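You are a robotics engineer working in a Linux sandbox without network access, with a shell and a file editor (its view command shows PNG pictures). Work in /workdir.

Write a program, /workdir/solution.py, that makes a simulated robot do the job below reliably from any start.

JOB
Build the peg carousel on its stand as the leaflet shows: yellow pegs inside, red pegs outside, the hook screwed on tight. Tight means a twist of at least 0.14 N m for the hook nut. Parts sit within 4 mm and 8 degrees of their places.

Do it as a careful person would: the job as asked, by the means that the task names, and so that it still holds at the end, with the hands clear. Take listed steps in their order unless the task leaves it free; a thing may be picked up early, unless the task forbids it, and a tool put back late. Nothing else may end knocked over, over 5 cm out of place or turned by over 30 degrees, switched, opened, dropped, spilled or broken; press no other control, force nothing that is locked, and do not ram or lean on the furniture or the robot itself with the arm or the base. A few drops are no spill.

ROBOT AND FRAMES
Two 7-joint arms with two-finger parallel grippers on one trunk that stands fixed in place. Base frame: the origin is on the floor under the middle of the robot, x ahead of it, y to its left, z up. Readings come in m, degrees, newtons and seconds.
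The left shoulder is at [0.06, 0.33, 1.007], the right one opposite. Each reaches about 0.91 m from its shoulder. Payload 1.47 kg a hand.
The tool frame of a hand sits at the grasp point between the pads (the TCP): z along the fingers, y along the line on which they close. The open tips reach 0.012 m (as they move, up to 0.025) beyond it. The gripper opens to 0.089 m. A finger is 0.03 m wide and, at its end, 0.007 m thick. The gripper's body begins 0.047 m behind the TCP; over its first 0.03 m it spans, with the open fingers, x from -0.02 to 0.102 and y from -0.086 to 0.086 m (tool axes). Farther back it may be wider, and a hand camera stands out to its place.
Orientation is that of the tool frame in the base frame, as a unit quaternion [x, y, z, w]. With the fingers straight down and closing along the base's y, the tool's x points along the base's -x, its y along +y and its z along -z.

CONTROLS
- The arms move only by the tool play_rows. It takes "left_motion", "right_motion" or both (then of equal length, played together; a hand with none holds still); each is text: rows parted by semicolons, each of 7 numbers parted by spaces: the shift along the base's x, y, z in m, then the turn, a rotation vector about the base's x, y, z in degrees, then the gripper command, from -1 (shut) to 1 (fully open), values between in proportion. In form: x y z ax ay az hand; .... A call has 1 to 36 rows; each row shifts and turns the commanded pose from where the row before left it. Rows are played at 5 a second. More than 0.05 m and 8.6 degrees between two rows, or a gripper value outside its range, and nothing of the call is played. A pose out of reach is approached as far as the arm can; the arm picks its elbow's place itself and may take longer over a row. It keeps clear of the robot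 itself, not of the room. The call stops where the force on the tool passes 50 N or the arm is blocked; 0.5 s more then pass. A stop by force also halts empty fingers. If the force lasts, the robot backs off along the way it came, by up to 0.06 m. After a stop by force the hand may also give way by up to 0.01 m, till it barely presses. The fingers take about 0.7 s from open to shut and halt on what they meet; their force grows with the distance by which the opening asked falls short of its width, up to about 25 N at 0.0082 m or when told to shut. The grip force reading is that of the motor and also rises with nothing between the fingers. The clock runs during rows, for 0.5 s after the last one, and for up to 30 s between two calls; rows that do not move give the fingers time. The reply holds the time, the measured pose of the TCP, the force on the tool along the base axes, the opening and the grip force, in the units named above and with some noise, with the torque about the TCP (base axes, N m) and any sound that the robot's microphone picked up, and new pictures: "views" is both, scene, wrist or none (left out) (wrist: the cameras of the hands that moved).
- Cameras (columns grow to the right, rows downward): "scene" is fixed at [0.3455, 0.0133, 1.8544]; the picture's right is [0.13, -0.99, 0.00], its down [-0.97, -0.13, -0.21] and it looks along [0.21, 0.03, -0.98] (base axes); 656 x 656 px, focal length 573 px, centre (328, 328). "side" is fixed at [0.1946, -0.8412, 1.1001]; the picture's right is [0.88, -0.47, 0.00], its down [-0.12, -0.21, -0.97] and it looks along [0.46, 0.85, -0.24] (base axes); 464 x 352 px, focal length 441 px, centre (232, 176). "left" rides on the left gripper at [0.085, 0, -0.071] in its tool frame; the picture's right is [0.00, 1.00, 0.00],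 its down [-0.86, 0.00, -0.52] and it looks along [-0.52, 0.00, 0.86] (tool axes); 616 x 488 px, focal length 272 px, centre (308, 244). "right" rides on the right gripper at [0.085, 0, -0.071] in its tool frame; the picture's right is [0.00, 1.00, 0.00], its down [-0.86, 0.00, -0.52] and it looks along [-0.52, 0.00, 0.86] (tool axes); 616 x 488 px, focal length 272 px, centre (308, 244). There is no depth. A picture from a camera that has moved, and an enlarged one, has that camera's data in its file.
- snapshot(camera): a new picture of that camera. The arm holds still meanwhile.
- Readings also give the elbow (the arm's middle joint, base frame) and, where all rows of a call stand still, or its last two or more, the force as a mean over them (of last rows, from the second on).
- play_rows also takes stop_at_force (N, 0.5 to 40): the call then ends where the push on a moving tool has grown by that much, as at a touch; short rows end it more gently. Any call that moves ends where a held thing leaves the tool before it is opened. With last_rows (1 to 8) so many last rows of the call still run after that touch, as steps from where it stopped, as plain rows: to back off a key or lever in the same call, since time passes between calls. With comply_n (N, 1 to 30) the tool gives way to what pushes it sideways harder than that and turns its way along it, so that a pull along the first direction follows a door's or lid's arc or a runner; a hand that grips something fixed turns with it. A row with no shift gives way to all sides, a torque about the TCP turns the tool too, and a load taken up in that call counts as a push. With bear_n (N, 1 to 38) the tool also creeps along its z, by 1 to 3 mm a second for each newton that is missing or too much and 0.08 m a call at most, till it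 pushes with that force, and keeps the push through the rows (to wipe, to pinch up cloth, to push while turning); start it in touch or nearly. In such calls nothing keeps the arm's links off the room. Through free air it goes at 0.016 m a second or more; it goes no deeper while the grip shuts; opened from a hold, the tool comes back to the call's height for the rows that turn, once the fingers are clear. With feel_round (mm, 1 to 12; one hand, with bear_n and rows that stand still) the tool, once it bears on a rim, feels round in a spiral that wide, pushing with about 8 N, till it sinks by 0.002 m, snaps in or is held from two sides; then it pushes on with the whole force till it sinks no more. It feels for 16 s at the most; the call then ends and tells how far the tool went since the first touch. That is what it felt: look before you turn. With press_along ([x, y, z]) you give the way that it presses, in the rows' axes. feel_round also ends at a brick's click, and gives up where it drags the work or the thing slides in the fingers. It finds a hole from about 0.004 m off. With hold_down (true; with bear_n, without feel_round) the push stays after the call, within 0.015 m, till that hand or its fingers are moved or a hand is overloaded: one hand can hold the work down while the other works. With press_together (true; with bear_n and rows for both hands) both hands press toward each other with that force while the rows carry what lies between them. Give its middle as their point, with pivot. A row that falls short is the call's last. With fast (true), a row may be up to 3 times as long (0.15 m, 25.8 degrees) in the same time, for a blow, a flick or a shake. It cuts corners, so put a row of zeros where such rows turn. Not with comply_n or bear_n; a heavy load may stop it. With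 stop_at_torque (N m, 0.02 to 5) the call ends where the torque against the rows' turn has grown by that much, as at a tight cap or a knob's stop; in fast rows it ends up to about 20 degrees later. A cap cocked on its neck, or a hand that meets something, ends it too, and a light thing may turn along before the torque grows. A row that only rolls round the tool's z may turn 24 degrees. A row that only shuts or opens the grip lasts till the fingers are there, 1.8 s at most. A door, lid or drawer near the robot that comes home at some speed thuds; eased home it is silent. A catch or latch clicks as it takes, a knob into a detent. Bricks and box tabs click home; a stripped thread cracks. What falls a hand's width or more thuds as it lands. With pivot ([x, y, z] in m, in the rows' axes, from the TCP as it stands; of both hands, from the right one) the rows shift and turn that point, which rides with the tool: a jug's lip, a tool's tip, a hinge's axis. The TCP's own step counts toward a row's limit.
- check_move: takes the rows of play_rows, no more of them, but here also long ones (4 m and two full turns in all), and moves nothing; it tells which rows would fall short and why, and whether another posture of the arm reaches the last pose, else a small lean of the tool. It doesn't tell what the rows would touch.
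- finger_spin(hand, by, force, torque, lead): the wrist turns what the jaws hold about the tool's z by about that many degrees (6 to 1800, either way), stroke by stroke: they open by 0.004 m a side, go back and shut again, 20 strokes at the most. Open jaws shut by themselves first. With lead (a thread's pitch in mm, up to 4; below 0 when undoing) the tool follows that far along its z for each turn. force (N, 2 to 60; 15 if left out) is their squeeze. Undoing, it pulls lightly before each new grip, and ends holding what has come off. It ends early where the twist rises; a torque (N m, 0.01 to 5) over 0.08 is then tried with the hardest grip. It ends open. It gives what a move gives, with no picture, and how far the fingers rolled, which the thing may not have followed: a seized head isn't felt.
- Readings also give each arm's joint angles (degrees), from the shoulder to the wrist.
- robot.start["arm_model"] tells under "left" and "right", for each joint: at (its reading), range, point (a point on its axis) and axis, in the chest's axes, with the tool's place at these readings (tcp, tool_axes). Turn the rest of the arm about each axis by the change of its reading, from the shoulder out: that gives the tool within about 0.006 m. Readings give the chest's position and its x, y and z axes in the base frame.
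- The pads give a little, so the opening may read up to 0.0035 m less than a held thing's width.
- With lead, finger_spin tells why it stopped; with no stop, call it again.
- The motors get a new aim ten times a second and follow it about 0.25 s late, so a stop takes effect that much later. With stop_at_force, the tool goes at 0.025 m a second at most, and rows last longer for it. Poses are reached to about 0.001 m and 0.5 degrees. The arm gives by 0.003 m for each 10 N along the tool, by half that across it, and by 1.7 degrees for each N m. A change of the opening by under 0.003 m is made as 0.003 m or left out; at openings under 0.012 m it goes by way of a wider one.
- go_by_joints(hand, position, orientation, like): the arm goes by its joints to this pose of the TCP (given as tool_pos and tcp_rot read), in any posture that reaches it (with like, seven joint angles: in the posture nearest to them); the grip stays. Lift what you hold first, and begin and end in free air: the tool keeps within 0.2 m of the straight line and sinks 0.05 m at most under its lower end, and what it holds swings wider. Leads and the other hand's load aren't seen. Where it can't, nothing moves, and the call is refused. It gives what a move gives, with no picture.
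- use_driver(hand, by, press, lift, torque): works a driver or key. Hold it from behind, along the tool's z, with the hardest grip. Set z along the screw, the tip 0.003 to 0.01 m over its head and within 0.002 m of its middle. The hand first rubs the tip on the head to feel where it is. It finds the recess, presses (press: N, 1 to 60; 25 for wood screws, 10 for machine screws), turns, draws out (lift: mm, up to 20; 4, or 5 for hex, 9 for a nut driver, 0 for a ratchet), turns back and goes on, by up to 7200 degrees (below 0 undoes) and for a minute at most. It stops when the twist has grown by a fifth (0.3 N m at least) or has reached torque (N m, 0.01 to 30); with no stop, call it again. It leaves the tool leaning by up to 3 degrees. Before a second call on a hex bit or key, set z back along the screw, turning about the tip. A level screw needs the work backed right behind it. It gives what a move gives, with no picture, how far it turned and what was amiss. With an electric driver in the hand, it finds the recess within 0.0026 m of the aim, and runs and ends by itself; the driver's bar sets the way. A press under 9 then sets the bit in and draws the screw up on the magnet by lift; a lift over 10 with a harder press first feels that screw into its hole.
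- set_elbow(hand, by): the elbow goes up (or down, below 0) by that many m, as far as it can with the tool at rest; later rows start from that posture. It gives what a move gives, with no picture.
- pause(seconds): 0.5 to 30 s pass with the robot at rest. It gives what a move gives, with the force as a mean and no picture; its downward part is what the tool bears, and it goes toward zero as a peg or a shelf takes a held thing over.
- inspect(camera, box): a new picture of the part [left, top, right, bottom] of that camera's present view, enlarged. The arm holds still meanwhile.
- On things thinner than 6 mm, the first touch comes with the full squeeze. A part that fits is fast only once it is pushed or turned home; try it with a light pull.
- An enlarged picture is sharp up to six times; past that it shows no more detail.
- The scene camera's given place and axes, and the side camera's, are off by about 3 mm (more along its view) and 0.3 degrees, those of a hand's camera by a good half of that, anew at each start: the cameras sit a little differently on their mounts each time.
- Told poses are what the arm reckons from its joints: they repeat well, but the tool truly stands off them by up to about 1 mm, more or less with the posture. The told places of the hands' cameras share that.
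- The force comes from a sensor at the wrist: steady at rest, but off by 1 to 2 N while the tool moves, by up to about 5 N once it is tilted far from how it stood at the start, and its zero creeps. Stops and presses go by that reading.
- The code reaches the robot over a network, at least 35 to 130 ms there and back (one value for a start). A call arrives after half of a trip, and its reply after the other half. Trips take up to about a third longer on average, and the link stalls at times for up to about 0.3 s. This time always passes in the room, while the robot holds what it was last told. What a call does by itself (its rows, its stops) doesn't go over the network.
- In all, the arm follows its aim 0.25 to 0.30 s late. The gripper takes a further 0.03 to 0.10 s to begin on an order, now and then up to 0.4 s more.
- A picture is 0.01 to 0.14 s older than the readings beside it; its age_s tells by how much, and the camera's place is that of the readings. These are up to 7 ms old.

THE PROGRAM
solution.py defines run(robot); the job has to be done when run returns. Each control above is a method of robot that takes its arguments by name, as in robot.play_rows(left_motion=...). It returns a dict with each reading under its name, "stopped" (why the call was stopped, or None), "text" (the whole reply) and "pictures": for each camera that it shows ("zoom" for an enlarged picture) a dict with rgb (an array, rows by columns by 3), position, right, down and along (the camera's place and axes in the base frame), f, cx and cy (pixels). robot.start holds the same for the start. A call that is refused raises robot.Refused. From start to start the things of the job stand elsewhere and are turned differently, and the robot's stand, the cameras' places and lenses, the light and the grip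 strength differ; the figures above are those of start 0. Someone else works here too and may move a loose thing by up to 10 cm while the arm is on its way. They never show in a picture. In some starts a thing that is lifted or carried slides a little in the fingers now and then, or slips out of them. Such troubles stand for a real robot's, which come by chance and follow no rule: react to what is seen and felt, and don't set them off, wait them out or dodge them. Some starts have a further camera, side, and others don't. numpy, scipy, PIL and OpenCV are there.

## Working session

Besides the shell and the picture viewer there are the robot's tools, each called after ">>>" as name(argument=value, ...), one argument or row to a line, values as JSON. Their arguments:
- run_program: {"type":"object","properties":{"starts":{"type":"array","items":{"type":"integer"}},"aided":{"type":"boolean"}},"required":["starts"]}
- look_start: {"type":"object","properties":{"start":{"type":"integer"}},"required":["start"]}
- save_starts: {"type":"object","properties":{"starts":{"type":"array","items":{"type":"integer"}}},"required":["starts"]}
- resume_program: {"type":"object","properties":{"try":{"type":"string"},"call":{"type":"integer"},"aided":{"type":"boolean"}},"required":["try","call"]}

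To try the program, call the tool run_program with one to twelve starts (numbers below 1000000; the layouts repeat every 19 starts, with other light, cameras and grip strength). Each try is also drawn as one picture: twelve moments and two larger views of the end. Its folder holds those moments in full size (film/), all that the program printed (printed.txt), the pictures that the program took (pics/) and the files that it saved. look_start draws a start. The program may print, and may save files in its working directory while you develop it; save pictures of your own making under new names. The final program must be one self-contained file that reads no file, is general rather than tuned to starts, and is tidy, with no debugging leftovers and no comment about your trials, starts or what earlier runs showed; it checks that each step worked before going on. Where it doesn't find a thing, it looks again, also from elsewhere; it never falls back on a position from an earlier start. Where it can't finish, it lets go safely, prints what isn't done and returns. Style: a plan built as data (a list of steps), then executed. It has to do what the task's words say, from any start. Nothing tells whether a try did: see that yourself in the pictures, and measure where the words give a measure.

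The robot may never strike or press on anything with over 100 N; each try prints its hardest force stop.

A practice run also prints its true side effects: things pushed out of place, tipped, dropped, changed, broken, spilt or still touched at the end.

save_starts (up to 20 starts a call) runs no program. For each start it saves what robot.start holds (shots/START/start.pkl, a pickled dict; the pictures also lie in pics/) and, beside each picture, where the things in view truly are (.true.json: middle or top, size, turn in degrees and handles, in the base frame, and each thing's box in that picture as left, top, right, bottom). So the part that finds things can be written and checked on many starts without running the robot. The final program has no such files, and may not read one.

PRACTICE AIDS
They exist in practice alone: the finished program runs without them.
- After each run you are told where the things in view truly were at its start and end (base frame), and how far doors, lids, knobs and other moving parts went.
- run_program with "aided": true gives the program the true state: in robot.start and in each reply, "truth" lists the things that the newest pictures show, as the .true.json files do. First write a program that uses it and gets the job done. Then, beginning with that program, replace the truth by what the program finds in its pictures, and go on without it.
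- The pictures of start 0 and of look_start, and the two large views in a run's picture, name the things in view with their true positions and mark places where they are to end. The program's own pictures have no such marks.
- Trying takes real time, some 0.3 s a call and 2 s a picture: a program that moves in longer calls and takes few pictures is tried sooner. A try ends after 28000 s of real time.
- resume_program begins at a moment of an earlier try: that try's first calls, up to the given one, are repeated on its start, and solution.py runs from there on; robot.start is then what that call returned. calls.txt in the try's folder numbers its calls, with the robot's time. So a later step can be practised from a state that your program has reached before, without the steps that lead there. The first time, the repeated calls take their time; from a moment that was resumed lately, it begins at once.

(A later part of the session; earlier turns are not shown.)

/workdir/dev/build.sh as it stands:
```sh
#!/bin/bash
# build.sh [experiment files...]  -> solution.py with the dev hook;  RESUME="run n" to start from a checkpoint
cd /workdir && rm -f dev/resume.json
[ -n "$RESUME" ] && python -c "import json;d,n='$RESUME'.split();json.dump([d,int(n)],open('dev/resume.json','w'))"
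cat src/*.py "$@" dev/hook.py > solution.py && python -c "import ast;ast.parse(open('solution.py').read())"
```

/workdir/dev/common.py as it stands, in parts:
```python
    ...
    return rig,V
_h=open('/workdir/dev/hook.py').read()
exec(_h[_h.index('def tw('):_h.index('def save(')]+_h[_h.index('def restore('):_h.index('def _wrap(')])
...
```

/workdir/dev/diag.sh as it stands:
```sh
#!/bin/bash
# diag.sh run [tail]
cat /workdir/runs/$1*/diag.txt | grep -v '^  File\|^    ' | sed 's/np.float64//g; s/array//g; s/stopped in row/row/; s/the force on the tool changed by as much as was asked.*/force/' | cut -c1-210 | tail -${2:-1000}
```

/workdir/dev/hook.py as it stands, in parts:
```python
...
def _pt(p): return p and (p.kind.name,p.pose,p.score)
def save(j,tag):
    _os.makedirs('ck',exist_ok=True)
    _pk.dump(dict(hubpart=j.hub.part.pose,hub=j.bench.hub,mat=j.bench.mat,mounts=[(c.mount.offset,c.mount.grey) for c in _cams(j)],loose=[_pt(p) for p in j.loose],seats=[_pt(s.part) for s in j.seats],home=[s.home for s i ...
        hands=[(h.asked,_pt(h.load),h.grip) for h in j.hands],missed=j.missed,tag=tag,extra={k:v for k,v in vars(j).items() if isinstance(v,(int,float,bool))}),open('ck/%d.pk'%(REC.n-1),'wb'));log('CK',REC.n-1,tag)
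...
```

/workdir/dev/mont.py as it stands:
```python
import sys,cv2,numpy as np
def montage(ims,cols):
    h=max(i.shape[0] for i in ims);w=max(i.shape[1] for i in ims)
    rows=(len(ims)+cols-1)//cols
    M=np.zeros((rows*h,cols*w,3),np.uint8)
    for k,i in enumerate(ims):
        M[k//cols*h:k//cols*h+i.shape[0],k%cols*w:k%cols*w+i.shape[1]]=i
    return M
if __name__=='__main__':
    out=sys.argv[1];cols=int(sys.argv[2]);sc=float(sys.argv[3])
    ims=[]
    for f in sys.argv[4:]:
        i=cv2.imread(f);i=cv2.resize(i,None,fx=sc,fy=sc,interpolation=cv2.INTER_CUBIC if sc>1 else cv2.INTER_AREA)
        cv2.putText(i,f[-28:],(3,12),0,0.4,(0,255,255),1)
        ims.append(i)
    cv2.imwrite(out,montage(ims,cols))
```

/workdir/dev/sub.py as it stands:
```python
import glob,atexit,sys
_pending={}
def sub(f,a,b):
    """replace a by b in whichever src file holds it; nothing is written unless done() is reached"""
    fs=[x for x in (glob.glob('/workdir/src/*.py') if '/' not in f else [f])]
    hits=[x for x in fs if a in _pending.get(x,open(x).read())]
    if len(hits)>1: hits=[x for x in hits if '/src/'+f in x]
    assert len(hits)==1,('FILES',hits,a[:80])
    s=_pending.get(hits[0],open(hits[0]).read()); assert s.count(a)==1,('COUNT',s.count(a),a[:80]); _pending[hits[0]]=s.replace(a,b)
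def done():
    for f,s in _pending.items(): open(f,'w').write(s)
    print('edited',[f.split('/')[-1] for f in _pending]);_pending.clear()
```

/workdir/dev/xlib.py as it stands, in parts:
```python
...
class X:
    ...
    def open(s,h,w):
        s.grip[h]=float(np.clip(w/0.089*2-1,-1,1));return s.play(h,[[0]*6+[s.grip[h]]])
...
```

```bash
cd /workdir && python - <<'E'
exec(open('dev/sub.py').read())
sub('/workdir/dev/hook.py',"def save(j,tag):\n","def save(j,tag):\n    if not j.hub.part: return\n");done()
E
dev/build.sh && rm -rf runs/033_* && echo ok
```

```text
edited ['hook.py']
ok
```

>>> run_program(
  starts=[1,3,4,5],
  aided=true,
)

```text
start 1: the program ran to its end; ended at 571 s after 378 calls; force stops 0; side effects: none; picture: runs/034_start1/film.png
truly, at the start (base frame, m): carousel arm middle [0.675, 0.44, 0.768], turned 0.0 degrees; hanging peg middle [0.583, -0.371, 0.779], turned -134.0 degrees; hanging peg middle [0.782, -0.229, 0.779], turned 164.0 degrees; carousel arm middle [0.671, 0.376, 0.771], turned -179.0 degrees; hanging peg middle [0.61, -0.052, 0.779], turned 27.0 degrees; hanging peg middle [0.552, -0.273, 0.779], turned -123.0 degrees; carousel arm middle [0.781, 0.34, 0.756], turned 91.0 degrees; hanging peg middle [0.752, -0.36, 0.779], turned -136.0 degrees; hanging peg middle [0.706, -0.101, 0.779], turned -55.0 degrees; carousel arm middle [0.557, 0.321, 0.756], turned -68.0 degrees; hanging peg middle [0.681, -0.367, 0.779], turned -100.0 degrees; hanging peg middle [0.759, -0.317, 0.779], turned -49.0 degrees; carousel arm middle [0.694, 0.3, 0.771], turned -163.0 degrees; hanging peg middle [0.779, 0.032, 0.779], turned 127.0 degrees; hanging peg middle [0.722, -0.296, 0.779], turned 179.0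 degrees; carousel arm middle [0.627, 0.145, 0.756], turned -90.0 degrees
truly, at the end (base frame, m): carousel arm middle [0.745, 0.002, 0.814], turned -30.0 degrees; hanging peg middle [0.583, -0.371, 0.779], turned -134.0 degrees; hanging peg middle [0.782, -0.229, 0.779], turned 164.0 degrees; carousel arm middle [0.68, 0.114, 0.814], turned 90.0 degrees; hanging peg middle [0.539, -0.103, 0.779], turned 118.0 degrees; hanging peg middle [0.552, -0.273, 0.779], turned -123.0 degrees; carousel arm middle [0.781, 0.34, 0.756], turned 91.0 degrees; hanging peg middle [0.752, -0.36, 0.779], turned -136.0 degrees; hanging peg middle [0.706, -0.101, 0.779], turned -55.0 degrees; carousel arm middle [0.745, 0.077, 0.814], turned 30.0 degrees; hanging peg middle [0.681, -0.367, 0.779], turned -100.0 degrees; hanging peg middle [0.759, -0.317, 0.779], turned -49.0 degrees; carousel arm middle [0.616, 0.077, 0.814], turned 150.0 degrees; hanging peg middle [0.561, 0.262, 0.779], turned 37.0 degrees; hanging peg middle [0.722, -0.296, 0.779], turned 179.0 degrees; carousel arm middle [0.68, -0.035, 0.813], turned -90.0 degrees
Setback: no arm is within reach.
Setback: no arm is within reach.
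Setback: no arm is within reach.
Setback: no arm is within reach.
Setback: no arm is within reach.
Setback: no arm is within reach.
Setback: no arm is within reach.
Setback: no arm is within reach.
Not done: set three arms into the slots between; start the hook on the stud; screw the hook tight; see that the carousel sits level; press the yellow pegs into the inner holes; press the red pegs into the outer holes; see that the carousel still sits level; look the carousel over with the hands clear.
real 756 s, cpu 135 s, calls 379

start 3: the program ran to its end; ended at 1538 s after 841 calls; force stops 0; side effects: none; picture: runs/034_start3/film.png
truly, at the start (base frame, m): carousel arm middle [0.679, 0.394, 0.756], turned 99.0 degrees; hanging peg middle [0.468, -0.37, 0.779], turned -113.0 degrees; hanging peg middle [0.563, -0.256, 0.779], turned -177.0 degrees; carousel arm middle [0.571, 0.445, 0.751], turned -85.0 degrees; hanging peg middle [0.458, 0.016, 0.779], turned 37.0 degrees; hanging peg middle [0.636, -0.304, 0.779], turned -155.0 degrees; carousel arm middle [0.465, 0.455, 0.756], turned -176.0 degrees; hanging peg middle [0.509, -0.394, 0.779], turned 155.0 degrees; hanging peg middle [0.63, -0.038, 0.779], turned 180.0 degrees; carousel arm middle [0.634, 0.287, 0.756], turned -92.0 degrees; hanging peg middle [0.409, -0.364, 0.779], turned -5.0 degrees; hanging peg middle [0.548, -0.365, 0.779], turned 19.0 degrees; carousel arm middle [0.449, 0.299, 0.756], turned 52.0 degrees; hanging peg middle [0.54, -0.048, 0.779], turned 96.0 degrees; hanging peg middle [0.627, -0.24, 0.779], turned -118.0 degrees; carousel arm middle [0.584, 0.14, 0.756], turned 3.0 degrees
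truly, at the end (base frame, m): carousel arm middle [0.645, 0.077, 0.815], turned 30.0 degrees; hanging peg middle [0.647, 0.078, 0.812], turned 28.0 degrees; hanging peg middle [0.686, -0.021, 0.811], turned -30.0 degrees; carousel arm middle [0.516, 0.078, 0.815], turned 150.0 degrees; hanging peg middle [0.514, 0.078, 0.811], turned 147.0 degrees; hanging peg middle [0.577, 0.163, 0.811], turned -86.0 degrees; carousel arm middle [0.645, 0.003, 0.815], turned -30.0 degrees; hanging peg middle [0.514, 0.002, 0.811], turned -146.0 degrees; hanging peg middle [0.582, -0.082, 0.811], turned 92.0 degrees; carousel arm middle [0.516, 0.003, 0.815], turned -150.0 degrees; hanging peg middle [0.578, 0.116, 0.811], turned -87.0 degrees; hanging peg middle [0.474, 0.101, 0.811], turned 148.0 degrees; carousel arm middle [0.581, -0.034, 0.815], turned -89.0 degrees; hanging peg middle [0.646, 0.002, 0.811], turned 150.0 degrees; hanging peg middle [0.474, -0.021, 0.811], turned -149.0 degrees; carousel arm middle [0.579, 0.115, 0.815], turned 92.0 degrees
Setback: the arm slipped out of the fingers.
Setback: the fingers were stopped short of the arm.
Setback: the arm is not in its place.
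Setback: no arm is within reach.
Setback: the fingers were stopped short of the yellow peg.
The carousel is built.
real 2370 s, cpu 168 s, calls 842

start 4: the program ran to its end; ended at 1721 s after 939 calls; force stops 0; side effects: none; picture: runs/034_start4/film.png
truly, at the start (base frame, m): carousel arm middle [0.547, 0.35, 0.756], turned -85.0 degrees; hanging peg middle [0.742, -0.281, 0.779], turned -111.0 degrees; hanging peg middle [0.606, -0.211, 0.779], turned -74.0 degrees; carousel arm middle [0.718, 0.463, 0.752], turned 87.0 degrees; hanging peg middle [0.51, 0.091, 0.779], turned 146.0 degrees; hanging peg middle [0.52, -0.342, 0.779], turned 170.0 degrees; carousel arm middle [0.777, 0.293, 0.756], turned 95.0 degrees; hanging peg middle [0.592, -0.386, 0.779], turned 179.0 degrees; hanging peg middle [0.782, -0.059, 0.779], turned 3.0 degrees; carousel arm middle [0.675, 0.308, 0.768], turned 0.0 degrees; hanging peg middle [0.594, -0.332, 0.779], turned -170.0 degrees; hanging peg middle [0.505, -0.194, 0.779], turned -105.0 degrees; carousel arm middle [0.675, 0.264, 0.768], turned 0.0 degrees; hanging peg middle [0.712, 0.112, 0.779], turned 169.0 degrees; hanging peg middle [0.736, -0.218, 0.779], turned -106.0 degrees; carousel arm middle [0.619, 0.164, 0.756], turned -7.0 degrees
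truly, at the end (base frame, m): carousel arm middle [0.676, -0.035, 0.814], turned -93.0 degrees; hanging peg middle [0.747, 0.075, 0.811], turned -156.0 degrees; hanging peg middle [0.787, 0.096, 0.81], turned 28.0 degrees; carousel arm middle [0.613, 0.006, 0.814], turned -153.0 degrees; hanging peg middle [0.612, 0.005, 0.811], turned 27.0 degrees; hanging peg middle [0.673, -0.083, 0.811], turned 86.0 degrees; carousel arm middle [0.617, 0.08, 0.814], turned 148.0 degrees; hanging peg middle [0.676, -0.037, 0.811], turned 86.0 degrees; hanging peg middle [0.684, 0.162, 0.811], turned 88.0 degrees; carousel arm middle [0.683, 0.114, 0.814], turned 88.0 degrees; hanging peg middle [0.615, 0.081, 0.811], turned -33.0 degrees; hanging peg middle [0.782, -0.027, 0.81], turned -33.0 degrees; carousel arm middle [0.742, -0.001, 0.814], turned -33.0 degrees; hanging peg middle [0.743, -0.002, 0.811], turned 146.0 degrees; hanging peg middle [0.57, -0.016, 0.811], turned 24.0 degrees; carousel arm middle [0.746, 0.074, 0.814], turned 27.0 degrees
Setback: the hub is not where it was.
Setback: the arm is not where it was.
Setback: the yellow peg is not where it was.
Setback: the arm is not where it was.
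Setback: the arm is not where it was.
The carousel is built.
real 2560 s, cpu 166 s, calls 940

start 5: the program ran to its end; ended at 3716 s after 1983 calls; force stops 0; side effects: carousel hook on the floor; picture: runs/034_start5/film.png
truly, at the start (base frame, m): carousel arm middle [0.728, 0.439, 0.767], turned 176.0 degrees; hanging peg middle [0.785, -0.253, 0.779], turned 15.0 degrees; hanging peg middle [0.638, -0.356, 0.779], turned -40.0 degrees; carousel arm middle [0.591, 0.454, 0.751], turned -131.0 degrees; hanging peg middle [0.76, -0.146, 0.779], turned -58.0 degrees; hanging peg middle [0.771, -0.216, 0.779], turned -156.0 degrees; carousel arm middle [0.675, 0.352, 0.768], turned 0.0 degrees; hanging peg middle [0.751, -0.305, 0.779], turned 117.0 degrees; hanging peg middle [0.536, 0.032, 0.779], turned 69.0 degrees; carousel arm middle [0.536, 0.312, 0.756], turned 128.0 degrees; hanging peg middle [0.528, -0.361, 0.779], turned 110.0 degrees; hanging peg middle [0.653, -0.256, 0.78], turned 1.0 degrees; carousel arm middle [0.675, 0.264, 0.768], turned 0.0 degrees; hanging peg middle [0.722, -0.076, 0.779], turned -153.0 degrees; hanging peg middle [0.525, -0.293, 0.779], turned 112.0 degrees; carousel arm middle [0.688, 0.172, 0.756], turned 106.0 degrees
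truly, at the end (base frame, m): carousel arm middle [0.615, 0.076, 0.814], turned 152.0 degrees; hanging peg middle [0.785, -0.252, 0.779], turned 15.0 degrees; hanging peg middle [0.638, -0.355, 0.779], turned -40.0 degrees; carousel arm middle [0.744, 0.08, 0.814], turned 32.0 degrees; hanging peg middle [0.76, -0.145, 0.779], turned -59.0 degrees; hanging peg middle [0.771, -0.215, 0.779], turned -156.0 degrees; carousel arm middle [0.746, 0.005, 0.814], turned -28.0 degrees; hanging peg middle [0.751, -0.304, 0.779], turned 117.0 degrees; hanging peg middle [0.536, 0.032, 0.779], turned 69.0 degrees; carousel arm middle [0.678, 0.115, 0.814], turned 92.0 degrees; hanging peg middle [0.487, -0.348, 0.752], turned 16.0 degrees; hanging peg middle [0.654, -0.256, 0.779], turned 1.0 degrees; carousel arm middle [0.617, 0.001, 0.814], turned -148.0 degrees; hanging peg middle [0.542, 0.184, 0.779], turned -153.0 degrees; hanging peg middle [0.519, -0.254, 0.757], turned 99.0 degrees; carousel arm middle [0.683, -0.034, 0.813], turned -88.0 degrees
Setback: the arm is not in its place.
Setback: the hub is not where it was.
Setback: the hub is not where it was.
Setback: the hub is not where it was.
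Setback: no hook is within reach.
Setback: no hook is within reach.
Setback: no hook is within reach.
Setback: no hook is within reach.
Setback: no hook is within reach.
Setback: no hook is within reach.
Setback: no hook is within reach.
Setback: no hook is within reach.
Not done: start the hook on the stud; screw the hook tight; see that the carousel sits level; press the yellow pegs into the inner holes; press the red pegs into the outer holes; see that the carousel still sits level; look the carousel over with the hands clear.
real 4743 s, cpu 1546 s, calls 1984
```

```bash
cd /workdir && ls runs | tail -5 && dev/diag.sh 034_start1 | grep -v "CK\|host\|refit" | head -120
```

```text
032_start0
034_start1
034_start3
034_start4
034_start5
[3 7] level
[19 34] bench [0.6793 0.0389 0.8191] [30.  0.  0.] [-0.0196  0.0001 -0.069 ]
[29 42]    look around [0.66  0.309 0.75 ]
[44 56]    look around [ 0.66  -0.231  0.75 ]
[60 74] survey arm[78, 80, 80, 90, 93, 94] yellow peg[73, 76, 77, 85, 92, 94] red peg[70, 75, 76, 77, 78, 80] hook[85]
[60 74] park yellow peg [0.778 0.031 0.8  ]
[67 119]    seized 16.0 [ 0.1 -0.2 -0.1] 27.8
[70 124]    far 6 22
[70 124]    in hand 0.81 [-0.   0.1 -0.   0.  -0.  -0. ]
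[72 128]    lowered, left -0.9 [-0.1  0.1  0.1] [-0.01  0.    0.  ]
[75 132] park hook [0.518 0.014 0.778]
[80 142]    seized 8.0 [-0.3 -0.4  0. ] 28.2
[83 148]    far 8 30
[83 148]    in hand 0.71 [ 1.9  1.1  1.9  0.  -0.   0. ]
[85 152]    lowered, left -2.2 [-0.4 -0.2  0.7] [ 0.01 -0.04 -0.02]
[88 155] plan ('arm', ([0.537, 0.367, 0.77 ]), ([-68.,  11.,   1.]), 'l [12, 0, 6] ax1 f1 p0 op14 lean11 c0.1', '->', 30, 'l [12, 0, 6] ax1 f1 p0 op12 lean0 c1.5', []) 1.0s
[93 165]    seized 12.0 [-0.1 -0.1 -0.2] 28.2
[97 176]    far 113 88
[97 176]    in hand 0.77 [ 0.9 -0.9  0.5  0.7 -0.2  0. ]
[98 178]    lined up 0.96 [-1.1 -1.2 -1.5 -0.   0.1 -0. ] left [-0.1  0.1 26.9 -0.4 -0.2 -0.4]
[99 181]    lowered, left 0.5 [0.  0.7 3.5] [ 0.04 -0.03 -0.02]
[102 184]    check arm [0.9] 256 beside 1.4 proud -2.9 askew 1.7
[103 184]    TRUE None
[103 184] plan ('arm', ([0.626, 0.194, 0.77 ]), ([-90.,  10.,  -1.]), 'l [12, 0, 6] ax1 f1 p0 op12 lean10 c0.1', '->', -90, 'l [12, 0, 6] ax1 f1 p0 op12 lean0 c1.4', []) 0.7s
[108 197]    seized 12.0 [-0.3  0.2  0.1] 27.2
[111 201]    far 96 55
[111 201]    in hand 0.85 [-0.2 -0.1  0.6 -0.2 -0.2  0.1]
[112 203]    lined up 0.96 [ 1.6 -0.2 -1.2 -0.   0.  -0.3] left [-0.1  0.3 27.4  0.  -0.3  0.4]
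[113 206]    lowered, left 0.4 [-0.1 -0.5  1.7] [ 0.03 -0.01  0.  ]
[116 209]    check arm [0.88] 264 beside 1.0 proud 1.7 askew 3.0
[117 209]    TRUE None
[117 209] plan ('arm', ([0.743, 0.314, 0.771]), ([-163.,   -3.,   13.]), 'l [12, 0, 6] ax1 f1 p0 op12 lean13 c0.2', '->', 150, 'l [12, 0, 6] ax1 f1 p0 op12 lean0 c1.0', []) 0.4s
[122 218]    seized 12.0 [ 0.  -0.4 -0.2] 27.9
[125 223]    far 85 67
[125 223]    in hand 0.89 [ 0.5  0.9  0.5 -0.4 -0.6 -0.2]
[126 224]    lined up 0.92 [-1.4  1.8 -1.2  0.   0.   0.4] left [-0.1 -0.1 27.4 -0.1 -0.4 -0.1]
[127 227]    lowered, left -0.1 [-0.7  0.2  2.2] [ 0.02 -0.04  0.  ]
[130 230]    check arm [0.89] 256 beside 1.4 proud -2.4 askew 2.8
[131 230]    TRUE ('tilt 0.0 z -1.0 n3', 'gap', [])
[131 230] plan ('arm', ([0.623, 0.438, 0.77 ]), ([-0., -0.,  0.]), 'l [54, 0, 6] ax1 f-1 p15 op14 lean15 c1.3', '->', -30, 'l [54, 0, 6] ax1 f-1 p15 op14 lean15 c3.5', []) 0.6s
[136 239]    seized 18.9 [ 0.  -0.2  0.2] 28.1
[139 244]    far 142 254
[139 244]    in hand 0.85 [ 0.7  1.  -0.8  0.1 -0.7  0.2]
[142 248]    lined up 0.89 [ 1.  -1.6 -1.7 -0.   0.   0.1] left [-0.7  0.1 26.  -0.   0.  -0.2]
[143 251]    lowered, left -0.1 [-0.1  0.   0.1] [-0.01 -0.04 -0.01]
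[146 254]    check arm [0.9] 244 beside 1.8 proud -1.0 askew 2.9
[147 254]    TRUE ('tilt 0.5 z -1.2 n4', 'gap', [])
[147 254] plan ('arm', ([0.723, 0.375, 0.774]), ([-179.,    0.,    0.]), 'l [54, 0, 6] ax1 f1 p0 op14 lean0 c0.4', '->', 90, 'l [54, 0, 6] ax1 f1 p0 op14 lean0 c2.6', []) 0.5s
[152 262]    seized 18.9 [-0.4  0.  -0.1] 27.5
[155 268]    far 189 178
[155 268]    in hand 0.89 [ 1.2  0.2  0.  -0.  -0.2 -0.2]
[156 270]    lined up 0.90 [-2.5 -0.2 -0.9 -0.   0.  -0.3] left [-0.4  0.2 27.  -0.1  0.2 -0.1]
[157 273]    lowered, left -0.4 [0.7 1.2 0.2] [ 0.   -0.09  0.05]
[160 276]    check arm [0.96] 262 beside 0.5 proud -3.6 askew 1.2
[161 276]    TRUE ('tilt 0.4 z -1.3 n5', 'gap', [])
[161 276] plan None 1.6s
[161 276] plan None 1.5s
[161 276] free
[161 276] park arm [0.782 0.287 0.768]
[162 285] level
[162 285] bench [0.6793 0.0389 0.8191] [30.  0.  0.] [-0.0196  0.0001 -0.069 ]
[170 285]    look around [0.539 0.439 0.75 ]
[185 299] survey arm[94] yellow peg[73, 76, 77, 85, 92, 94] red peg[70, 75, 76, 77, 78, 80] hook[67]
[185 299] plan None 1.5s
[185 299] plan None 1.4s
[185 299] free
[185 299] park arm [0.782 0.287 0.768]
[187 314] level
[187 314] bench [0.6793 0.0389 0.8191] [30.  0.  0.] [-0.0196  0.0001 -0.069 ]
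[195 314]    look around [0.54  0.436 0.75 ]
[211 331] survey arm[94] yellow peg[73, 76, 77, 85, 92, 94] red peg[70, 75, 76, 77, 78, 80] hook[65]
[211 331] plan None 1.4s
[211 331] plan None 1.3s
[211 331] free
[211 331] park arm [0.782 0.287 0.768]
[212 345] level
[212 345] bench [0.6793 0.0389 0.8191] [30.  0.  0.] [-0.0196  0.0001 -0.069 ]
[220 345]    look around [0.539 0.436 0.75 ]
[235 361] survey arm[94] yellow peg[73, 76, 77, 85, 92, 94] red peg[70, 75, 76, 77, 78, 80] hook[67]
[235 361] plan None 1.0s
[235 361] plan None 1.1s
[235 361] free
[235 361] park arm [0.782 0.287 0.768]
[236 373] level
[236 373] bench [0.6793 0.0389 0.8191] [30.  0.  0.] [-0.0196  0.0001 -0.069 ]
[244 373]    look around [0.539 0.436 0.75 ]
[259 388] survey arm[94] yellow peg[73, 76, 77, 85, 92, 94] red peg[70, 75, 76, 77, 78, 80] hook[67]
[259 388] plan None 1.0s
[259 388] plan None 1.0s
[259 388] free
[259 388] park arm [0.782 0.287 0.768]
[260 400] level
[260 400] bench [0.6793 0.0389 0.8191] [30.  0.  0.] [-0.0196  0.0001 -0.069 ]
[268 400]    look around [0.54  0.436 0.75 ]
[284 417] survey arm[94] yellow peg[73, 76, 77, 85, 92, 94] red peg[70, 75, 76, 77, 78, 80] hook[64]
[284 417] plan None 0.9s
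[284 417] plan None 1.0s
[284 417] free
[284 417] park arm [0.782 0.287 0.768]
[285 430] level
[285 430] bench [0.6793 0.0389 0.8191] [30.  0.  0.] [-0.0196  0.0001 -0.069 ]
[293 430]    look around [0.539 0.436 0.75 ]
[308 446] survey arm[94] yellow peg[73, 76, 77, 85, 92, 94] red peg[70, 75, 76, 77, 78, 80] hook[66]
[308 446] park yellow peg [ 0.609 -0.052  0.8  ]
[314 466]    seized 15.7 [ 0.5 -0.1  0.1] 27.8
[317 472]    far 44 97
[317 472]    in hand 0.84 [-0.6  0.6  0.3  0.  -0.5  0.5]
[319 476]    lowered, left -1.1 [-0.2  0.2  0. ] [ 0.01  0.03 -0.01]
[322 479] plan None 0.8s
[322 479] plan None 0.8s
[322 479] free
[322 479] park arm [0.782 0.287 0.768]
[323 486] level
[323 486] bench [0.6793 0.0389 0.8191] [30.  0.  0.] [-0.0196  0.0001 -0.069 ]
[331 486]    look around [0.539 0.436 0.75 ]
[346 501]    look around [ 0.539 -0.101  0.75 ]
[362 518] survey arm[94] yellow peg[73, 76, 77, 85, 87, 92] red peg[70, 75, 76, 77, 78, 80] hook[65]
[362 518] park yellow peg [0.559 0.199 0.8  ]
[369 549]    seized 16.0 [-0.4  0.1 -0.1] 28.2
[372 554]    far 44 80
```

View /workdir/runs/034_start1/film.png

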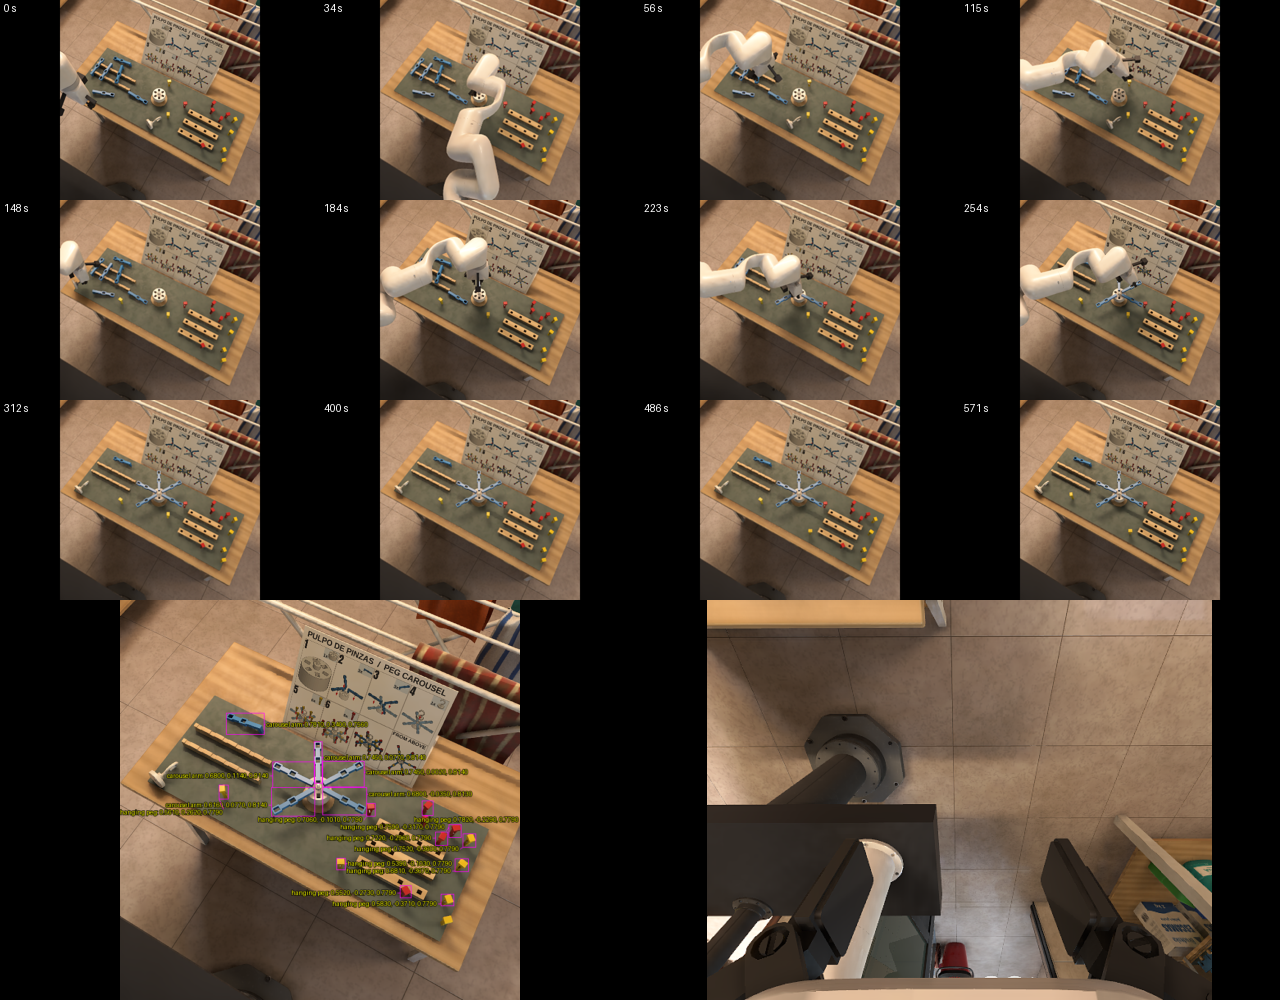

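```bash
cd /workdir && cat dev/common.py && dev/diag.sh 034_start3 | grep -n "SETBACK\|stop:\|sound\|stroke\|twist" | cut -c1-190 | head -90
```

```text
import sys,glob,json,pickle,os,time
for _f in sorted(glob.glob('/workdir/src/*.py')): exec(compile(open(_f).read(),_f,'exec'))
sys.path.insert(0,'/workdir/dev')
from mont import montage
np.set_printoptions(precision=4,suppress=True,linewidth=170)
def picture(f):
    j=json.load(open(f[:-4]+'.json'));j['rgb']=cv2.imread(f)[...,::-1].copy();return j
def draw(view,items,sc=1,im=None):
    im=cv2.resize(view.rgb[...,::-1].astype('u1'),None,fx=sc,fy=sc,interpolation=cv2.INTER_CUBIC) if im is None else im
    for shape,T,*rest in items:
        w,n,o=visible_edges(shape,T,view,rest[0] if rest else (),1)
        for p,k in zip(view.project(w)[0],o): cv2.circle(im,tuple(((p*sc-.5)*16).astype(int)),12,(0,255,0) if k else (255,0,255),-1,cv2.LINE_AA,4)
    return im
def ypr(T): return np.round(Rotation.from_matrix(T[:3,:3]).as_euler('ZYX',degrees=True),2)
def readlog(d):
    L=[];f=open(d+'/log.pk','rb')
    while True:
        try: L.append(pickle.load(f))
        except EOFError: return L
class Fake:
    class Refused(Exception): pass
    def __init__(s,start): s.start=start
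def decode(p): return dict(p,rgb=cv2.imdecode(p['rgb'],1))
def load_views(d,lo=0,hi=10**9):
    L=readlog(d);rig=Rig(Fake(L[0][3]));V=[]
    for n,name,k,rep,t in L[1:]:
        if n>hi: break
        rig.readings.update(rep)
        if name=='inspect' and n>=lo:
            cam=rig.scene if k['camera']=='scene' else rig.hands[k['camera']].camera
            v=View(decode(rep['pictures']['zoom']),cam.mount,rig.blockers(cam.name));v.cam=cam.name;v.n=n;v.zoom=v.f/cam.first['f'];V.append(v)
    return rig,V
_h=open('/workdir/dev/hook.py').read()
exec(_h[_h.index('def tw('):_h.index('def save(')]+_h[_h.index('def restore('):_h.index('def _wrap(')])
def job_at(run,n):
    d=glob.glob('/workdir/runs/'+run+'*')[0];L=readlog(d);j=Job(Fake(L[0][3]))
    for m,name,k,rep,t in L[1:]:
        if m<=n: j.rig.readings.update(rep)
    c=max(int(os.path.basename(f)[:-3]) for f in glob.glob(d+'/ck/*') if int(os.path.basename(f)[:-3])<=n)
    restore(j,pickle.load(open(d+'/ck/%d.pk'%c,'rb')));return j
19:[80 137]    stop: row 7 (left hand): the held thing left the tool; the commanded pose is now the measured one
20:[80 137] SETBACK in pick : the arm slipped out of the fingers
36:[133 204]    stop: row 14 (left hand): force
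48:[147 232]    stop: row 14 (left hand): force
55:[155 243]    stop: row 3 (left hand): force
56:[156 245] SETBACK in close_in : the fingers were stopped short of the arm
87:[223 350]    stop: row 11 (left hand): force
89:[224 351]    stop: row 3 (left hand): force
95:[235 375] SETBACK in settle : the arm is not in its place
120:[301 486]    stop: row 10 (left hand): force
129:[311 504]    stop: row 14 (left hand): force
148:[337 555]    stop: row 15 (right hand): force
156:[341 558] SETBACK in free : no arm is within reach
189:[403 654]    stop: row 9 (right hand): force
196:[419 693]    stroke -66 176 [ 2.  -1.7  0.7] [0.04 0.03 0.04]
197:[423 706]    stroke -70 180 [ 1.8 -1.1  0.4] [ 0.08 -0.13  0.04]
198:[427 717]    stroke -70 180 [ 2.2 -0.7  0.3] [ 0.14 -0.13  0.03]
199:[431 728]    stroke -70 180 [ 2.8 -0.1  0.5] [ 0.16 -0.21  0.04]
200:[435 740]    stroke -70 180 [ 1.9 -1.4  0.6] [-0.05 -0.1   0.01]
201:[439 750]    stroke -70 181 [ 3.5 -1.8  0.6] [-0.1  -0.14  0.04]
202:[443 761]    stroke -70 179 [1.4 0.5 0.7] [ 0.23 -0.01  0.02]
203:[447 772]    stroke -70 180 [2.5 0.  0.7] [ 0.09 -0.13  0.03]
204:[451 784]    stroke -70 180 [ 3.1 -2.1  0.6] [-0.09 -0.17  0.04]
205:[455 795]    stroke -70 180 [ 2.8 -2.6  0.7] [-0.1  -0.11  0.05]
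206:[459 806]    stop: row 22 (left hand): the torque grew by the amount asked; the commanded pose is now the measured one
207:[460 807]    twist 0.32999999999999996
208:[460 807]    stroke -70 146 [ 0.5 -1.   0.5] [0.07 0.12 0.35]
294:[573 1031]    stop: row 3 (right hand): force
295:[574 1032] SETBACK in close_in : the fingers were stopped short of the yellow peg
```

```bash
cd /workdir && cat src/30_kinematics.py src/40_clutter.py
```

```text
# ---------------------------------------------------------------- the robot's arms

def about(axis, angle, vector):
    """Vectors turned about axes that are square to them; all three may be arrays."""
    return vector * np.cos(angle)[..., None] + np.cross(axis, vector) * np.sin(angle)[..., None]


class Chain:
    """One arm's kinematics, with its joint axes as they lie when all readings are zero."""

    SWIVELS = np.radians([5, 20, -10, 35, -25, 50])

    def __init__(self, model, chest):
        self.points, self.axes = np.array(model["point"]), units(np.array(model["axis"]))
        links = self.links(-np.array(model["at"]))
        self.tool = chest @ links[-1] @ pose(np.array(model["tool_axes"]).T, model["tcp"])
        self.points = np.array([carry(chest @ T, p) for T, p in zip(links, self.points)])
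        self.axes = np.array([(chest @ T)[:3, :3] @ a for T, a in zip(links, self.axes)])
        self.sense = np.sign(self.axes.sum(1))
        self.shoulder, self.elbow, self.wrist = self.points[[0, 3, 4]]
        self.range = np.array(model["range"])
        at = self.points / MM
        limbs = ((1, at[0], at[2], 85), (2, at[2], at[3], 80), (3, at[3], at[4], 100), (5, at[4], at[6] - 97 * UP, 70))
        self.limbs = [(link, Shape([np.vstack([a + ball(radius, 45), b + ball(radius, 45)])], 12)) for link, a, b, radius in limbs]

    def links(self, joints):
        """How each link is moved away from where it lies with all readings zero."""
        T, moves = np.eye(4), []
        for point, axis, angle in zip(self.points, self.axes, np.radians(joints)):
            R = spin(axis * angle)
            T = T @ pose(R, point - R @ point)
            moves.append(T)
        return moves

    def forward(self, joints):
        return self.links(joints)[-1] @ self.tool

    def bodies(self, joints):
        links = self.links(joints)
        return [(shape, links[link]) for link, shape in self.limbs]

    def solve(self, tools, margin=12.0):
        """Elbow-up joint angles for tool poses (n, 4, 4), and how awkward each is (inf: out of reach)."""
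        upper, fore, hand = self.elbow - self.shoulder, self.wrist - self.elbow, self.tool[:3, 3] - self.wrist
        a, b = np.linalg.norm(upper), np.linalg.norm(fore)
        slant_a, slant_b = np.arctan2(upper[0], upper[2]), np.arctan2(fore[0], fore[2])
        z, tcp = tools[:, None, :3, 2], tools[:, None, :3, 3]
        swivel = -np.sign(self.shoulder[1]) * self.SWIVELS * np.ones((len(tools), 1))
        y5 = units(np.cross(tcp - hand[2] * z - self.shoulder, z)) * np.ones((len(self.SWIVELS), 1))
        for _ in range(12):
            before = y5
            line = tcp - hand[0] * np.cross(y5, z) - hand[2] * z - self.shoulder
            fold = np.arccos(np.clip((dot(line, line) - a * a - b * b) / (2 * a * b), -1, 1))
            line = units(line)
            y3 = about(line, swivel, units(np.cross(UP, line)))
            z3 = about(y3, -slant_a - np.arctan2(b * np.sin(fold), a + b * np.cos(fold)), line)
            q4 = fold + slant_a - slant_b
            z4 = about(y3, q4, z3)
            y5 = units(y5 + 2 * units(np.cross(z4, z)))
        flip = np.where(np.cross(y3, z3)[..., 2] > 0, -1, 1)
        q1 = np.arctan2(flip * z3[..., 1], flip * z3[..., 0])
        q2 = flip * np.arccos(np.clip(z3[..., 2], -1, 1))
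        y2 = np.stack([-np.sin(q1), np.cos(q1), 0 * q1], -1)
        q3, q5, q6, q7 = (np.arctan2(dot(np.cross(u, v), axis), dot(u, v)) for u, v, axis in (
            (y2, y3, z3), (y3, y5, z4), (z4, z, y5), (y5, -tools[:, None, :3, 1], z)))
        joints = np.degrees(np.stack([q1, q2, q3, q4, q5, q6, q7], -1)) * self.sense
        q4, q5, q6, q7 = np.moveaxis(abs(joints[..., 3:]), -1, 0)
        awkward = (abs(self.SWIVELS - self.SWIVELS[0]) + ramp(q4, 60, 35) + ramp(q4, 140, 160) + ramp(q5, 70, 130)
                   + 2 * ramp(q6, 40, 12) + ramp(q6, 120, 160) + 1.5 * ramp(q7, 135, 170))
        within = ((joints > self.range[:, 0] + margin) & (joints < self.range[:, 1] - margin)).all(-1)
        within &= (q4 > 34 + margin / 2) & (q4 < 164 - margin / 2) & (joints[..., 5] > 8 + margin / 2)
        awkward[~within | (dot(before, y5) < 0.9998)] = np.inf
        rows, best = np.arange(len(tools)), awkward.argmin(1)
        return joints[rows, best], awkward[rows, best]


# ---------------------------------------------------------------- keeping clear

class Clutter:
    """Bodies to keep clear of, as (shape, pose), and the ground as a function of points."""

    def __init__(self, bodies, ground):
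        self.bodies, self.ground = list(bodies), ground
        points = np.vstack([carry(T, shape.cloud) for shape, T in bodies] or [np.zeros((0, 3))])
        self.points = points[np.argsort(points[:, 2])].astype(np.float32)
        self.heights = self.points[:, 2].copy()

    def plus(self, *bodies):
        return Clutter(self.bodies + list(bodies), self.ground)

    def headroom(self, shape, T):
        """How far the shape at pose T is above the ground."""
        corners = carry(T, shape.corners)
        return (corners[:, 2] - self.ground(corners)).min()

    def spacing(self, shape, T, most):
        """The least distance between the shape at pose T and the bodies, told up to the given amount."""
        corners = carry(T, shape.corners)
        low, high = corners.min(0) - max(most, 0), corners.max(0) + max(most, 0)
        near = self.points[slice(*np.searchsorted(self.heights, np.float32([low[2], high[2]])))]
        near = near[(near[:, 0] > low[0]) & (near[:, 0] < high[0]) & (near[:, 1] > low[1]) & (near[:, 1] < high[1])]
        return min(most, shape.distance(within(T, near)).min()) if len(near) else most

    def hidden(self, eye, points):
        """Which points the bodies hide from the eye."""
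        return np.min([shape.first_hit(within(T, eye), within(T, points)) for shape, T in self.bodies], axis=0) < 1

    def gap(self, shape, T, most=0.02):
        return self.spacing(shape, T, min(most, self.headroom(shape, T)))


def sweep(A, B, turns=0, step=0.02, degrees=4.0):
    """Tool poses on the straight way from A to B, rolling by so many extra turns about the tool's z."""
    across = np.cross(A[:3, 2], B[:3, 2])
    swing = units(across) * np.arctan2(np.linalg.norm(across), A[:3, 2] @ B[:3, 2])
    rest = (spin(swing) @ A[:3, :3]).T @ B[:3, :3]
    roll = heading(rest[:, 0]) + 360 * turns
    shift = B[:3, 3] - A[:3, 3]
    count = 1 + int(max(np.linalg.norm(shift) / step, np.hypot(roll, np.degrees(np.linalg.norm(swing))) / degrees))
    return [pose(spin(swing * s) @ A[:3, :3] @ turn(roll * s), A[:3, 3] + shift * s) for s in np.arange(1, count + 1) / count]


def eased(path):
    """Rows along a finely sampled path: two samples a row, but slower at both ends."""
    last = len(path) - 1
    count = int(np.ceil(last / 2)) + 2
    speeds = np.minimum(1, np.minimum(np.arange(count) + 0.7, np.arange(count)[::-1] + 0.35) / 2)
    places = np.cumsum(speeds) / speeds.sum() * last
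    while np.diff(places, prepend=0).max() > 2.1:
        speeds = np.insert(speeds, len(speeds) // 2, speeds.max())
        places = np.cumsum(speeds) / speeds.sum() * last
    index = np.minimum(places.astype(int), last - 1)
    return [blend(path[k], path[k + 1], at - k) for k, at in zip(index, places)]
```

```bash
cd /workdir && dev/diag.sh 034_start3 | grep -v "CK\|TRUE" | sed -n '3,135p' | cut -c1-175
```

```text
[29 36]    look around [0.56  0.31  0.749]
[44 52]    look around [ 0.559 -0.23   0.749]
[60 70] survey arm[76, 77, 80, 81, 92, 94] yellow peg[64, 77, 83, 85, 85, 95] red peg[79, 84, 85, 91, 93, 95] hook[69]
[60 70] park arm [0.533 0.138 0.769]
[62 104]    refit arm 0.89 250 [ 1.5 -0.5  0.4 -0.1  0.1  0. ]
[65 109]    seized 12.1 [-0.1  0.2 -0.1] 27.8
[68 114]    far 212 207
[68 114]    in hand 0.87 [-0.2  0.4  0.5  0.3  0.7  0.5]
[70 118]    lowered, left -1.4 [-0.7  0.   0.6] [ 0.04 -0.06  0.02]
[73 121]    refit arm 0.87 248 [-0.2 -0.5  0.  -0.2  0.2  0.1]
[73 121] plan ('arm', ([0.687, 0.344, 0.768]), ([99., 11., -0.]), 'l [12, 0, 6] ax1 f1 p0 op14 lean11 c0.1', '->', 30, 'l [12, 0, 6] ax1 f1 p0 op12 lean0 c1.0', []) 1.2s
[76 131]    refit arm 0.96 285 [ 0.   0.3  0.3  0.4 -0.3  0.1]
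[79 135]    seized 12.4 [0.2 0.  0.4] 27.9
[80 137]    stop: row 7 (left hand): the held thing left the tool; the commanded pose is now the measured one
[81 140] level
[81 140] bench [0.5799 0.0401 0.8178] [29.9  0.   0. ] [-0.0203 -0.0002 -0.069 ]
[89 140]    look around [0.56  0.31  0.749]
[104 155]    look around [ 0.559 -0.23   0.749]
[121 175] survey arm[76, 77, 80, 87, 92, 92] yellow peg[64, 77, 83, 85, 85, 95] red peg[79, 84, 85, 91, 93, 95] hook[69]
[121 175] plan ('arm', ([0.688, 0.343, 0.768]), ([99., 10., -0.]), 'l [12, 0, 6] ax1 f1 p0 op14 lean11 c0.1', '->', 30, 'l [12, 0, 6] ax1 f1 p0 op12 lean0 c1.0', []) 1.1s
[125 188]    refit arm 0.97 285 [ 0.1  1.1  0.3  0.5 -0.2  0. ]
[128 193]    seized 12.4 [ 0.3 -0.1  0.1] 27.8
[131 198]    far 118 71
[131 198]    in hand 0.83 [ 1.8  0.5 -1.1 -0.7  0.3  0.1]
[131 198]    host [0.97] 169 [-0.9  0.5  0.   0.   0.  -0. ]
[132 200]    lined up 0.97 [-0.9  0.5 -0.   0.   0.  -0. ] left [ 0.2 -0.5 27.3  0.2  0.  -0.1]
[133 204]    stop: row 14 (left hand): force
[133 204]    lowered, left 1.2 [0.1 0.  0.9] [-0.03  0.06  0.  ]
[136 207]    check arm [0.88] 264 beside 0.8 proud -0.9 askew 1.6
[137 207] plan ('arm', ([0.566, 0.496, 0.759]), ([-85.,   6.,   0.]), 'l [12, 0, 6] ax1 f1 p0 op13 lean6 c0.1', '->', 150, 'l [12, 0, 6] ax1 f1 p0 op12 lean0 c1.0', []) 0.8s
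[139 215]    refit arm 0.88 277 [ 0.2 -0.1  0.2 -0.1 -0.2 -0.2]
[142 220]    seized 12.1 [-0.1 -0.2  0.8] 27.7
[145 226]    far 102 53
[145 226]    in hand 0.88 [-0.1  0.7 -1.  -0.2 -0.3  0.2]
[145 226]    host [0.97] 149 [-0.8  0.3  0.7 -0.  -0.   0.3]
[146 228]    lined up 0.97 [ 0.7  0.7  0.6 -0.   0.   0.3] left [ 0.1  0.5 27.  -0.1  0.2 -0.2]
[147 232]    stop: row 14 (left hand): force
[147 232]    lowered, left 0.7 [-0.2 -0.1  0.7] [0.02 0.02 0.  ]
[150 235]    check arm [0.85] 260 beside 0.6 proud 1.6 askew 2.5
[151 235] plan ('arm', ([0.447, 0.202, 0.769]), ([47., 11., -0.]), 'l [12, 0, 6] ax1 f1 p0 op13 lean11 c0.1', '->', -90, 'l [12, 0, 6] ax1 f1 p0 op12 lean0 c1.0', []) 0.6s
[153 240]    refit arm 0.88 281 [-1.1  2.  -0.6 -0.  -0.5 -0. ]
[155 243]    stop: row 3 (left hand): force
[157 249] level
[157 249] bench [0.5799 0.0401 0.8178] [29.9  0.   0. ] [-0.0203 -0.0002 -0.069 ]
[165 249]    look around [0.479 0.24  0.749]
[180 265]    look around [0.442 0.167 0.749]
[195 283] survey arm[77, 80, 88, 92] yellow peg[64, 77, 83, 85, 85, 95] red peg[79, 84, 85, 91, 93, 95] hook[83]
[195 283] plan ('arm', ([0.417, 0.26 , 0.769]), ([52., 11.,  0.]), 'l [12, 0, 6] ax1 f1 p0 op14 lean11 c0.4', '->', -90, 'l [12, 0, 6] ax1 f1 p0 op12 lean0 c1.0', []) 0.8s
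[197 303]    refit arm 0.89 285 [-0.2 -0.4 -0.3 -0.2 -0.2 -0.1]
[200 308]    seized 12.4 [ 0.2 -0.6  0.5] 28.6
[203 317]    far 127 92
[203 317]    in hand 0.80 [-1.1 -1.  -0.2  0.7  3.3  0.3]
[203 317]    host [0.95] 128 [-0.4  0.5  0.4  0.  -0.  -0.6]
[205 318]    far 120 99
[205 318]    in hand 0.72 [ 0.2 -0.2  0.2  0.1  0.1 -0.1]
[205 318]    host [0.95] 123 [-0.6  0.8  0.6 -0.   0.  -0. ]
[206 320]    lined up 0.95 [-0.4 -1.2  0.6 -0.  -0.  -0.6] left [ 0.1  0.3 26.9 -0.1  0.1  0.2]
[207 323]    lowered, left 0.1 [-0.2 -0.2  0.4] [0.08 0.01 0.01]
[210 326]    check arm [0.9] 264 beside 0.8 proud 0.3 askew 2.2
[211 326] plan ('arm', ([0.635, 0.337, 0.768]), ([-92.,  11.,   0.]), 'l [12, 0, 6] ax1 f-1 p0 op9 lean11 c0.7', '->', -30, 'l [12, 0, 6] ax1 f-1 p0 op12 lean0 c1.7', []) 1.4s
[213 334]    refit arm 0.89 248 [ 0.  -0.5  0.3  0.3 -0.4 -0. ]
[216 338]    seized 12.4 [ 0.  -0.5  0.5] 27.2
[219 344]    far 234 223
[219 344]    in hand 0.87 [-1.8  0.7 -0.6 -0.2  0.2  0.4]
[219 344]    host [0.27] 25 [-0.3  0.1  0.2 -0.  -0.   0. ]
[221 345]    host [0.95] 95 [-0.8  0.8  0.2 -0.   0.   0.2]
[222 347]    lined up 0.95 [-1.1 -0.2  0.2 -0.  -0.   0.2] left [ 0.1  0.2 27.2  0.  -0.2  0.1]
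[223 350]    stop: row 11 (left hand): force
[223 350]    lowered, left 14.1 [0.4 0.  4.1] [0.09 0.1  0.  ]
[224 351]    stop: row 3 (left hand): force
[224 351]    lowered, left 13.9 [ 0.5 -0.7 -1.8] [0.06 0.03 0.  ]
[227 354]    check arm [0.24, 0.25, 0.23] 252 beside 0.4 proud 4.7 askew 1.8
[229 359]    check arm [0.04, 0.04, 0.06] 231 beside 0.2 proud -0.6 askew 0.5
[231 362]    check arm [0.02, 0.03, 0.02] 234 beside 0.1 proud 6.6 askew 0.6
[235 375]    check arm [0.04, 0.03, 0.03] 232 beside 0.0 proud 13.0 askew 0.4
[236 381] level
[236 381] bench [0.5799 0.0401 0.8178] [29.9  0.   0. ] [-0.0203 -0.0002 -0.069 ]
[244 381]    look around [0.643 0.003 0.749]
[259 394]    look around [0.479 0.24  0.749]
[275 411] survey arm[84, 92, 94] yellow peg[64, 77, 83, 85, 85, 95] red peg[79, 84, 85, 91, 93, 95] hook[76]
[275 411] park arm [0.607 0.024 0.83 ]
[277 438]    refit arm 0.98 277 [-0.4 -0.3 -0.2 -0.  -0.2 -0.1]
[280 442]    seized 12.1 [ 0.6 -0.6  0.7] 27.6
[283 449]    far 272 249
[283 449]    in hand 0.88 [ 3.7  0.9  9.   0.3 -8.8  0.4]
[285 453]    lowered, left -1.5 [0.1 0.  0.3] [ 0.02  0.07 -0.02]
[288 456]    refit arm 0.27 276 [-0.  -0.8 -1.1 -0.   1.2  0.4]
[288 456] plan ('arm', ([0.515, 0.459, 0.768]), ([-176.,   10.,   -0.]), 'l [12, 0, 6] ax1 f-1 p0 op14 lean11 c1.3', '->', -30, 'l [12, 0, 6] ax1 f-1 p0 op12 lean0 c1.7', []) 
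[291 467]    refit arm 0.85 249 [ 0.1  0.2  0.4 -0.3 -0.3 -0. ]
[294 471]    seized 12.4 [ 0.4 -0.6  1. ] 27.8
[297 480]    far 234 240
[297 480]    in hand 0.80 [-2.7  0.7 -0.3  0.8 -0.4  0.4]
[297 480]    host [0.43] 23 [-0.5  0.1  0.2 -0.  -0.   0. ]
[299 482]    host [0.91] 109 [-0.8  0.2  0.1 -0.   0.   4.1]
[300 484]    lined up 0.91 [-0.7  1.   0.1 -0.   0.   4.1] left [ 0.4  0.2 26.7  0.1 -0.1 -0.1]
[301 486]    stop: row 10 (left hand): force
[301 486]    lowered, left 15.1 [ 1.  -0.8  2.5] [0.1  0.08 0.  ]
[304 492]    far 288 178
[304 492]    in hand 0.73 [ 0.5 -0.2 -5.5  0.  -9.  -0.8]
[306 496]    far 213 227
[306 496]    in hand 0.88 [-1.2  0.3  0.7  0.3  0.2  0.7]
[306 496]    host [0.41] 22 [-0.3  0.2  0.1 -0.  -0.  -0. ]
[308 497]    host [0.95] 97 [-0.6  0.3 -0.  -0.   0.  -1. ]
[310 500]    lined up 0.95 [-0.6 -0.7 -0.  -0.   0.  -1. ] left [ 0.5 -0.3 26.6 -0.3  0.1 -0.2]
[311 504]    stop: row 14 (left hand): force
[311 504]    lowered, left 3.5 [ 0.1 -0.1  1.3] [0.06 0.06 0.01]
[312 505]    lowered, left 2.6 [0.1 1.2 4.1] [ 0.19  0.07 -0.01]
[315 509]    check arm [0.92] 250 beside 1.0 proud 0.4 askew 1.8
[316 509] plan ('arm', ([0.423, 0.223, 0.758]), ([ 35.,  -0., -89.]), 'l [77, 0, 6] ax2 f-1 p255 op14 lean15 c0.4', '->', 93, 'r [12, 0, 6] ax1 f1 p0 op12 lean0 c1.1', [(3.1)]
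[318 515]    refit arm 0.93 201 [-0.2 -0.3 -0.5 -0.3  0.  -0. ]
[321 520]    seized 12.1 [ 0.1 -0.6  0.8] 28.1
[322 522]   pass
[324 527]    far 122 89
[324 527]    in hand 0.79 [ 1.3 -1.1 -0.9  0.3  0.1  1. ]
[326 531]    refit arm 0.89 219 [-1.   3.8 -0.  -0.4 -1.  -2.7]
[329 536]    seized 12.1 [ 1.2 -0.5  0.2] 28.2
[335 550]    far 146 90
[335 550]    in hand 0.85 [-0.1 -0.5  0.6  0.2  0.   0.3]
[335 550]    host [0.91] 86 [ 1.  -0.4  0.2  0.  -0.  -0.8]
[336 551]    lined up 0.91 [ 0.1 -1.4  0.3 -0.  -0.  -0.8] left [-0.1  0.2 27.5  0.2 -0.1  0. ]
[337 555]    stop: row 15 (right hand): force
[337 555]    lowered, left 1.3 [-0.1 -0.3  0.6] [-0.02  0.06  0.01]
[340 558]    check arm [0.96] 264 beside 0.9 proud 1.9 askew 2.0
[341 558] plan None 0.1s
[341 558] plan None 0.1s
[341 558] free
[343 565] level
[343 565] bench [0.5799 0.0401 0.8178] [29.9  0.   0. ] [-0.0203 -0.0002 -0.069 ]
[351 565]    look around [0.44  0.359 0.749]
[367 584] survey arm[93] yellow peg[64, 77, 83, 85, 85, 95] red peg[79, 84, 85, 91, 93, 95] hook[76]
[367 584] plan ('arm', ([0.474, 0.418, 0.768]), ([-120.,   11.,   -0.]), 'l [12, 0, 6] ax1 f1 p0 op14 lean11 c0.8', '->', -148, 'l [12, 0, 6] ax1 f1 p0 op12 lean0 c1.1', []) 0
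[369 593]    refit arm 0.93 281 [-0.1 -0.1  0.7  0.  -0.2  0. ]
[372 598]    seized 12.1 [ 0.2 -0.5  1. ] 28.0
```

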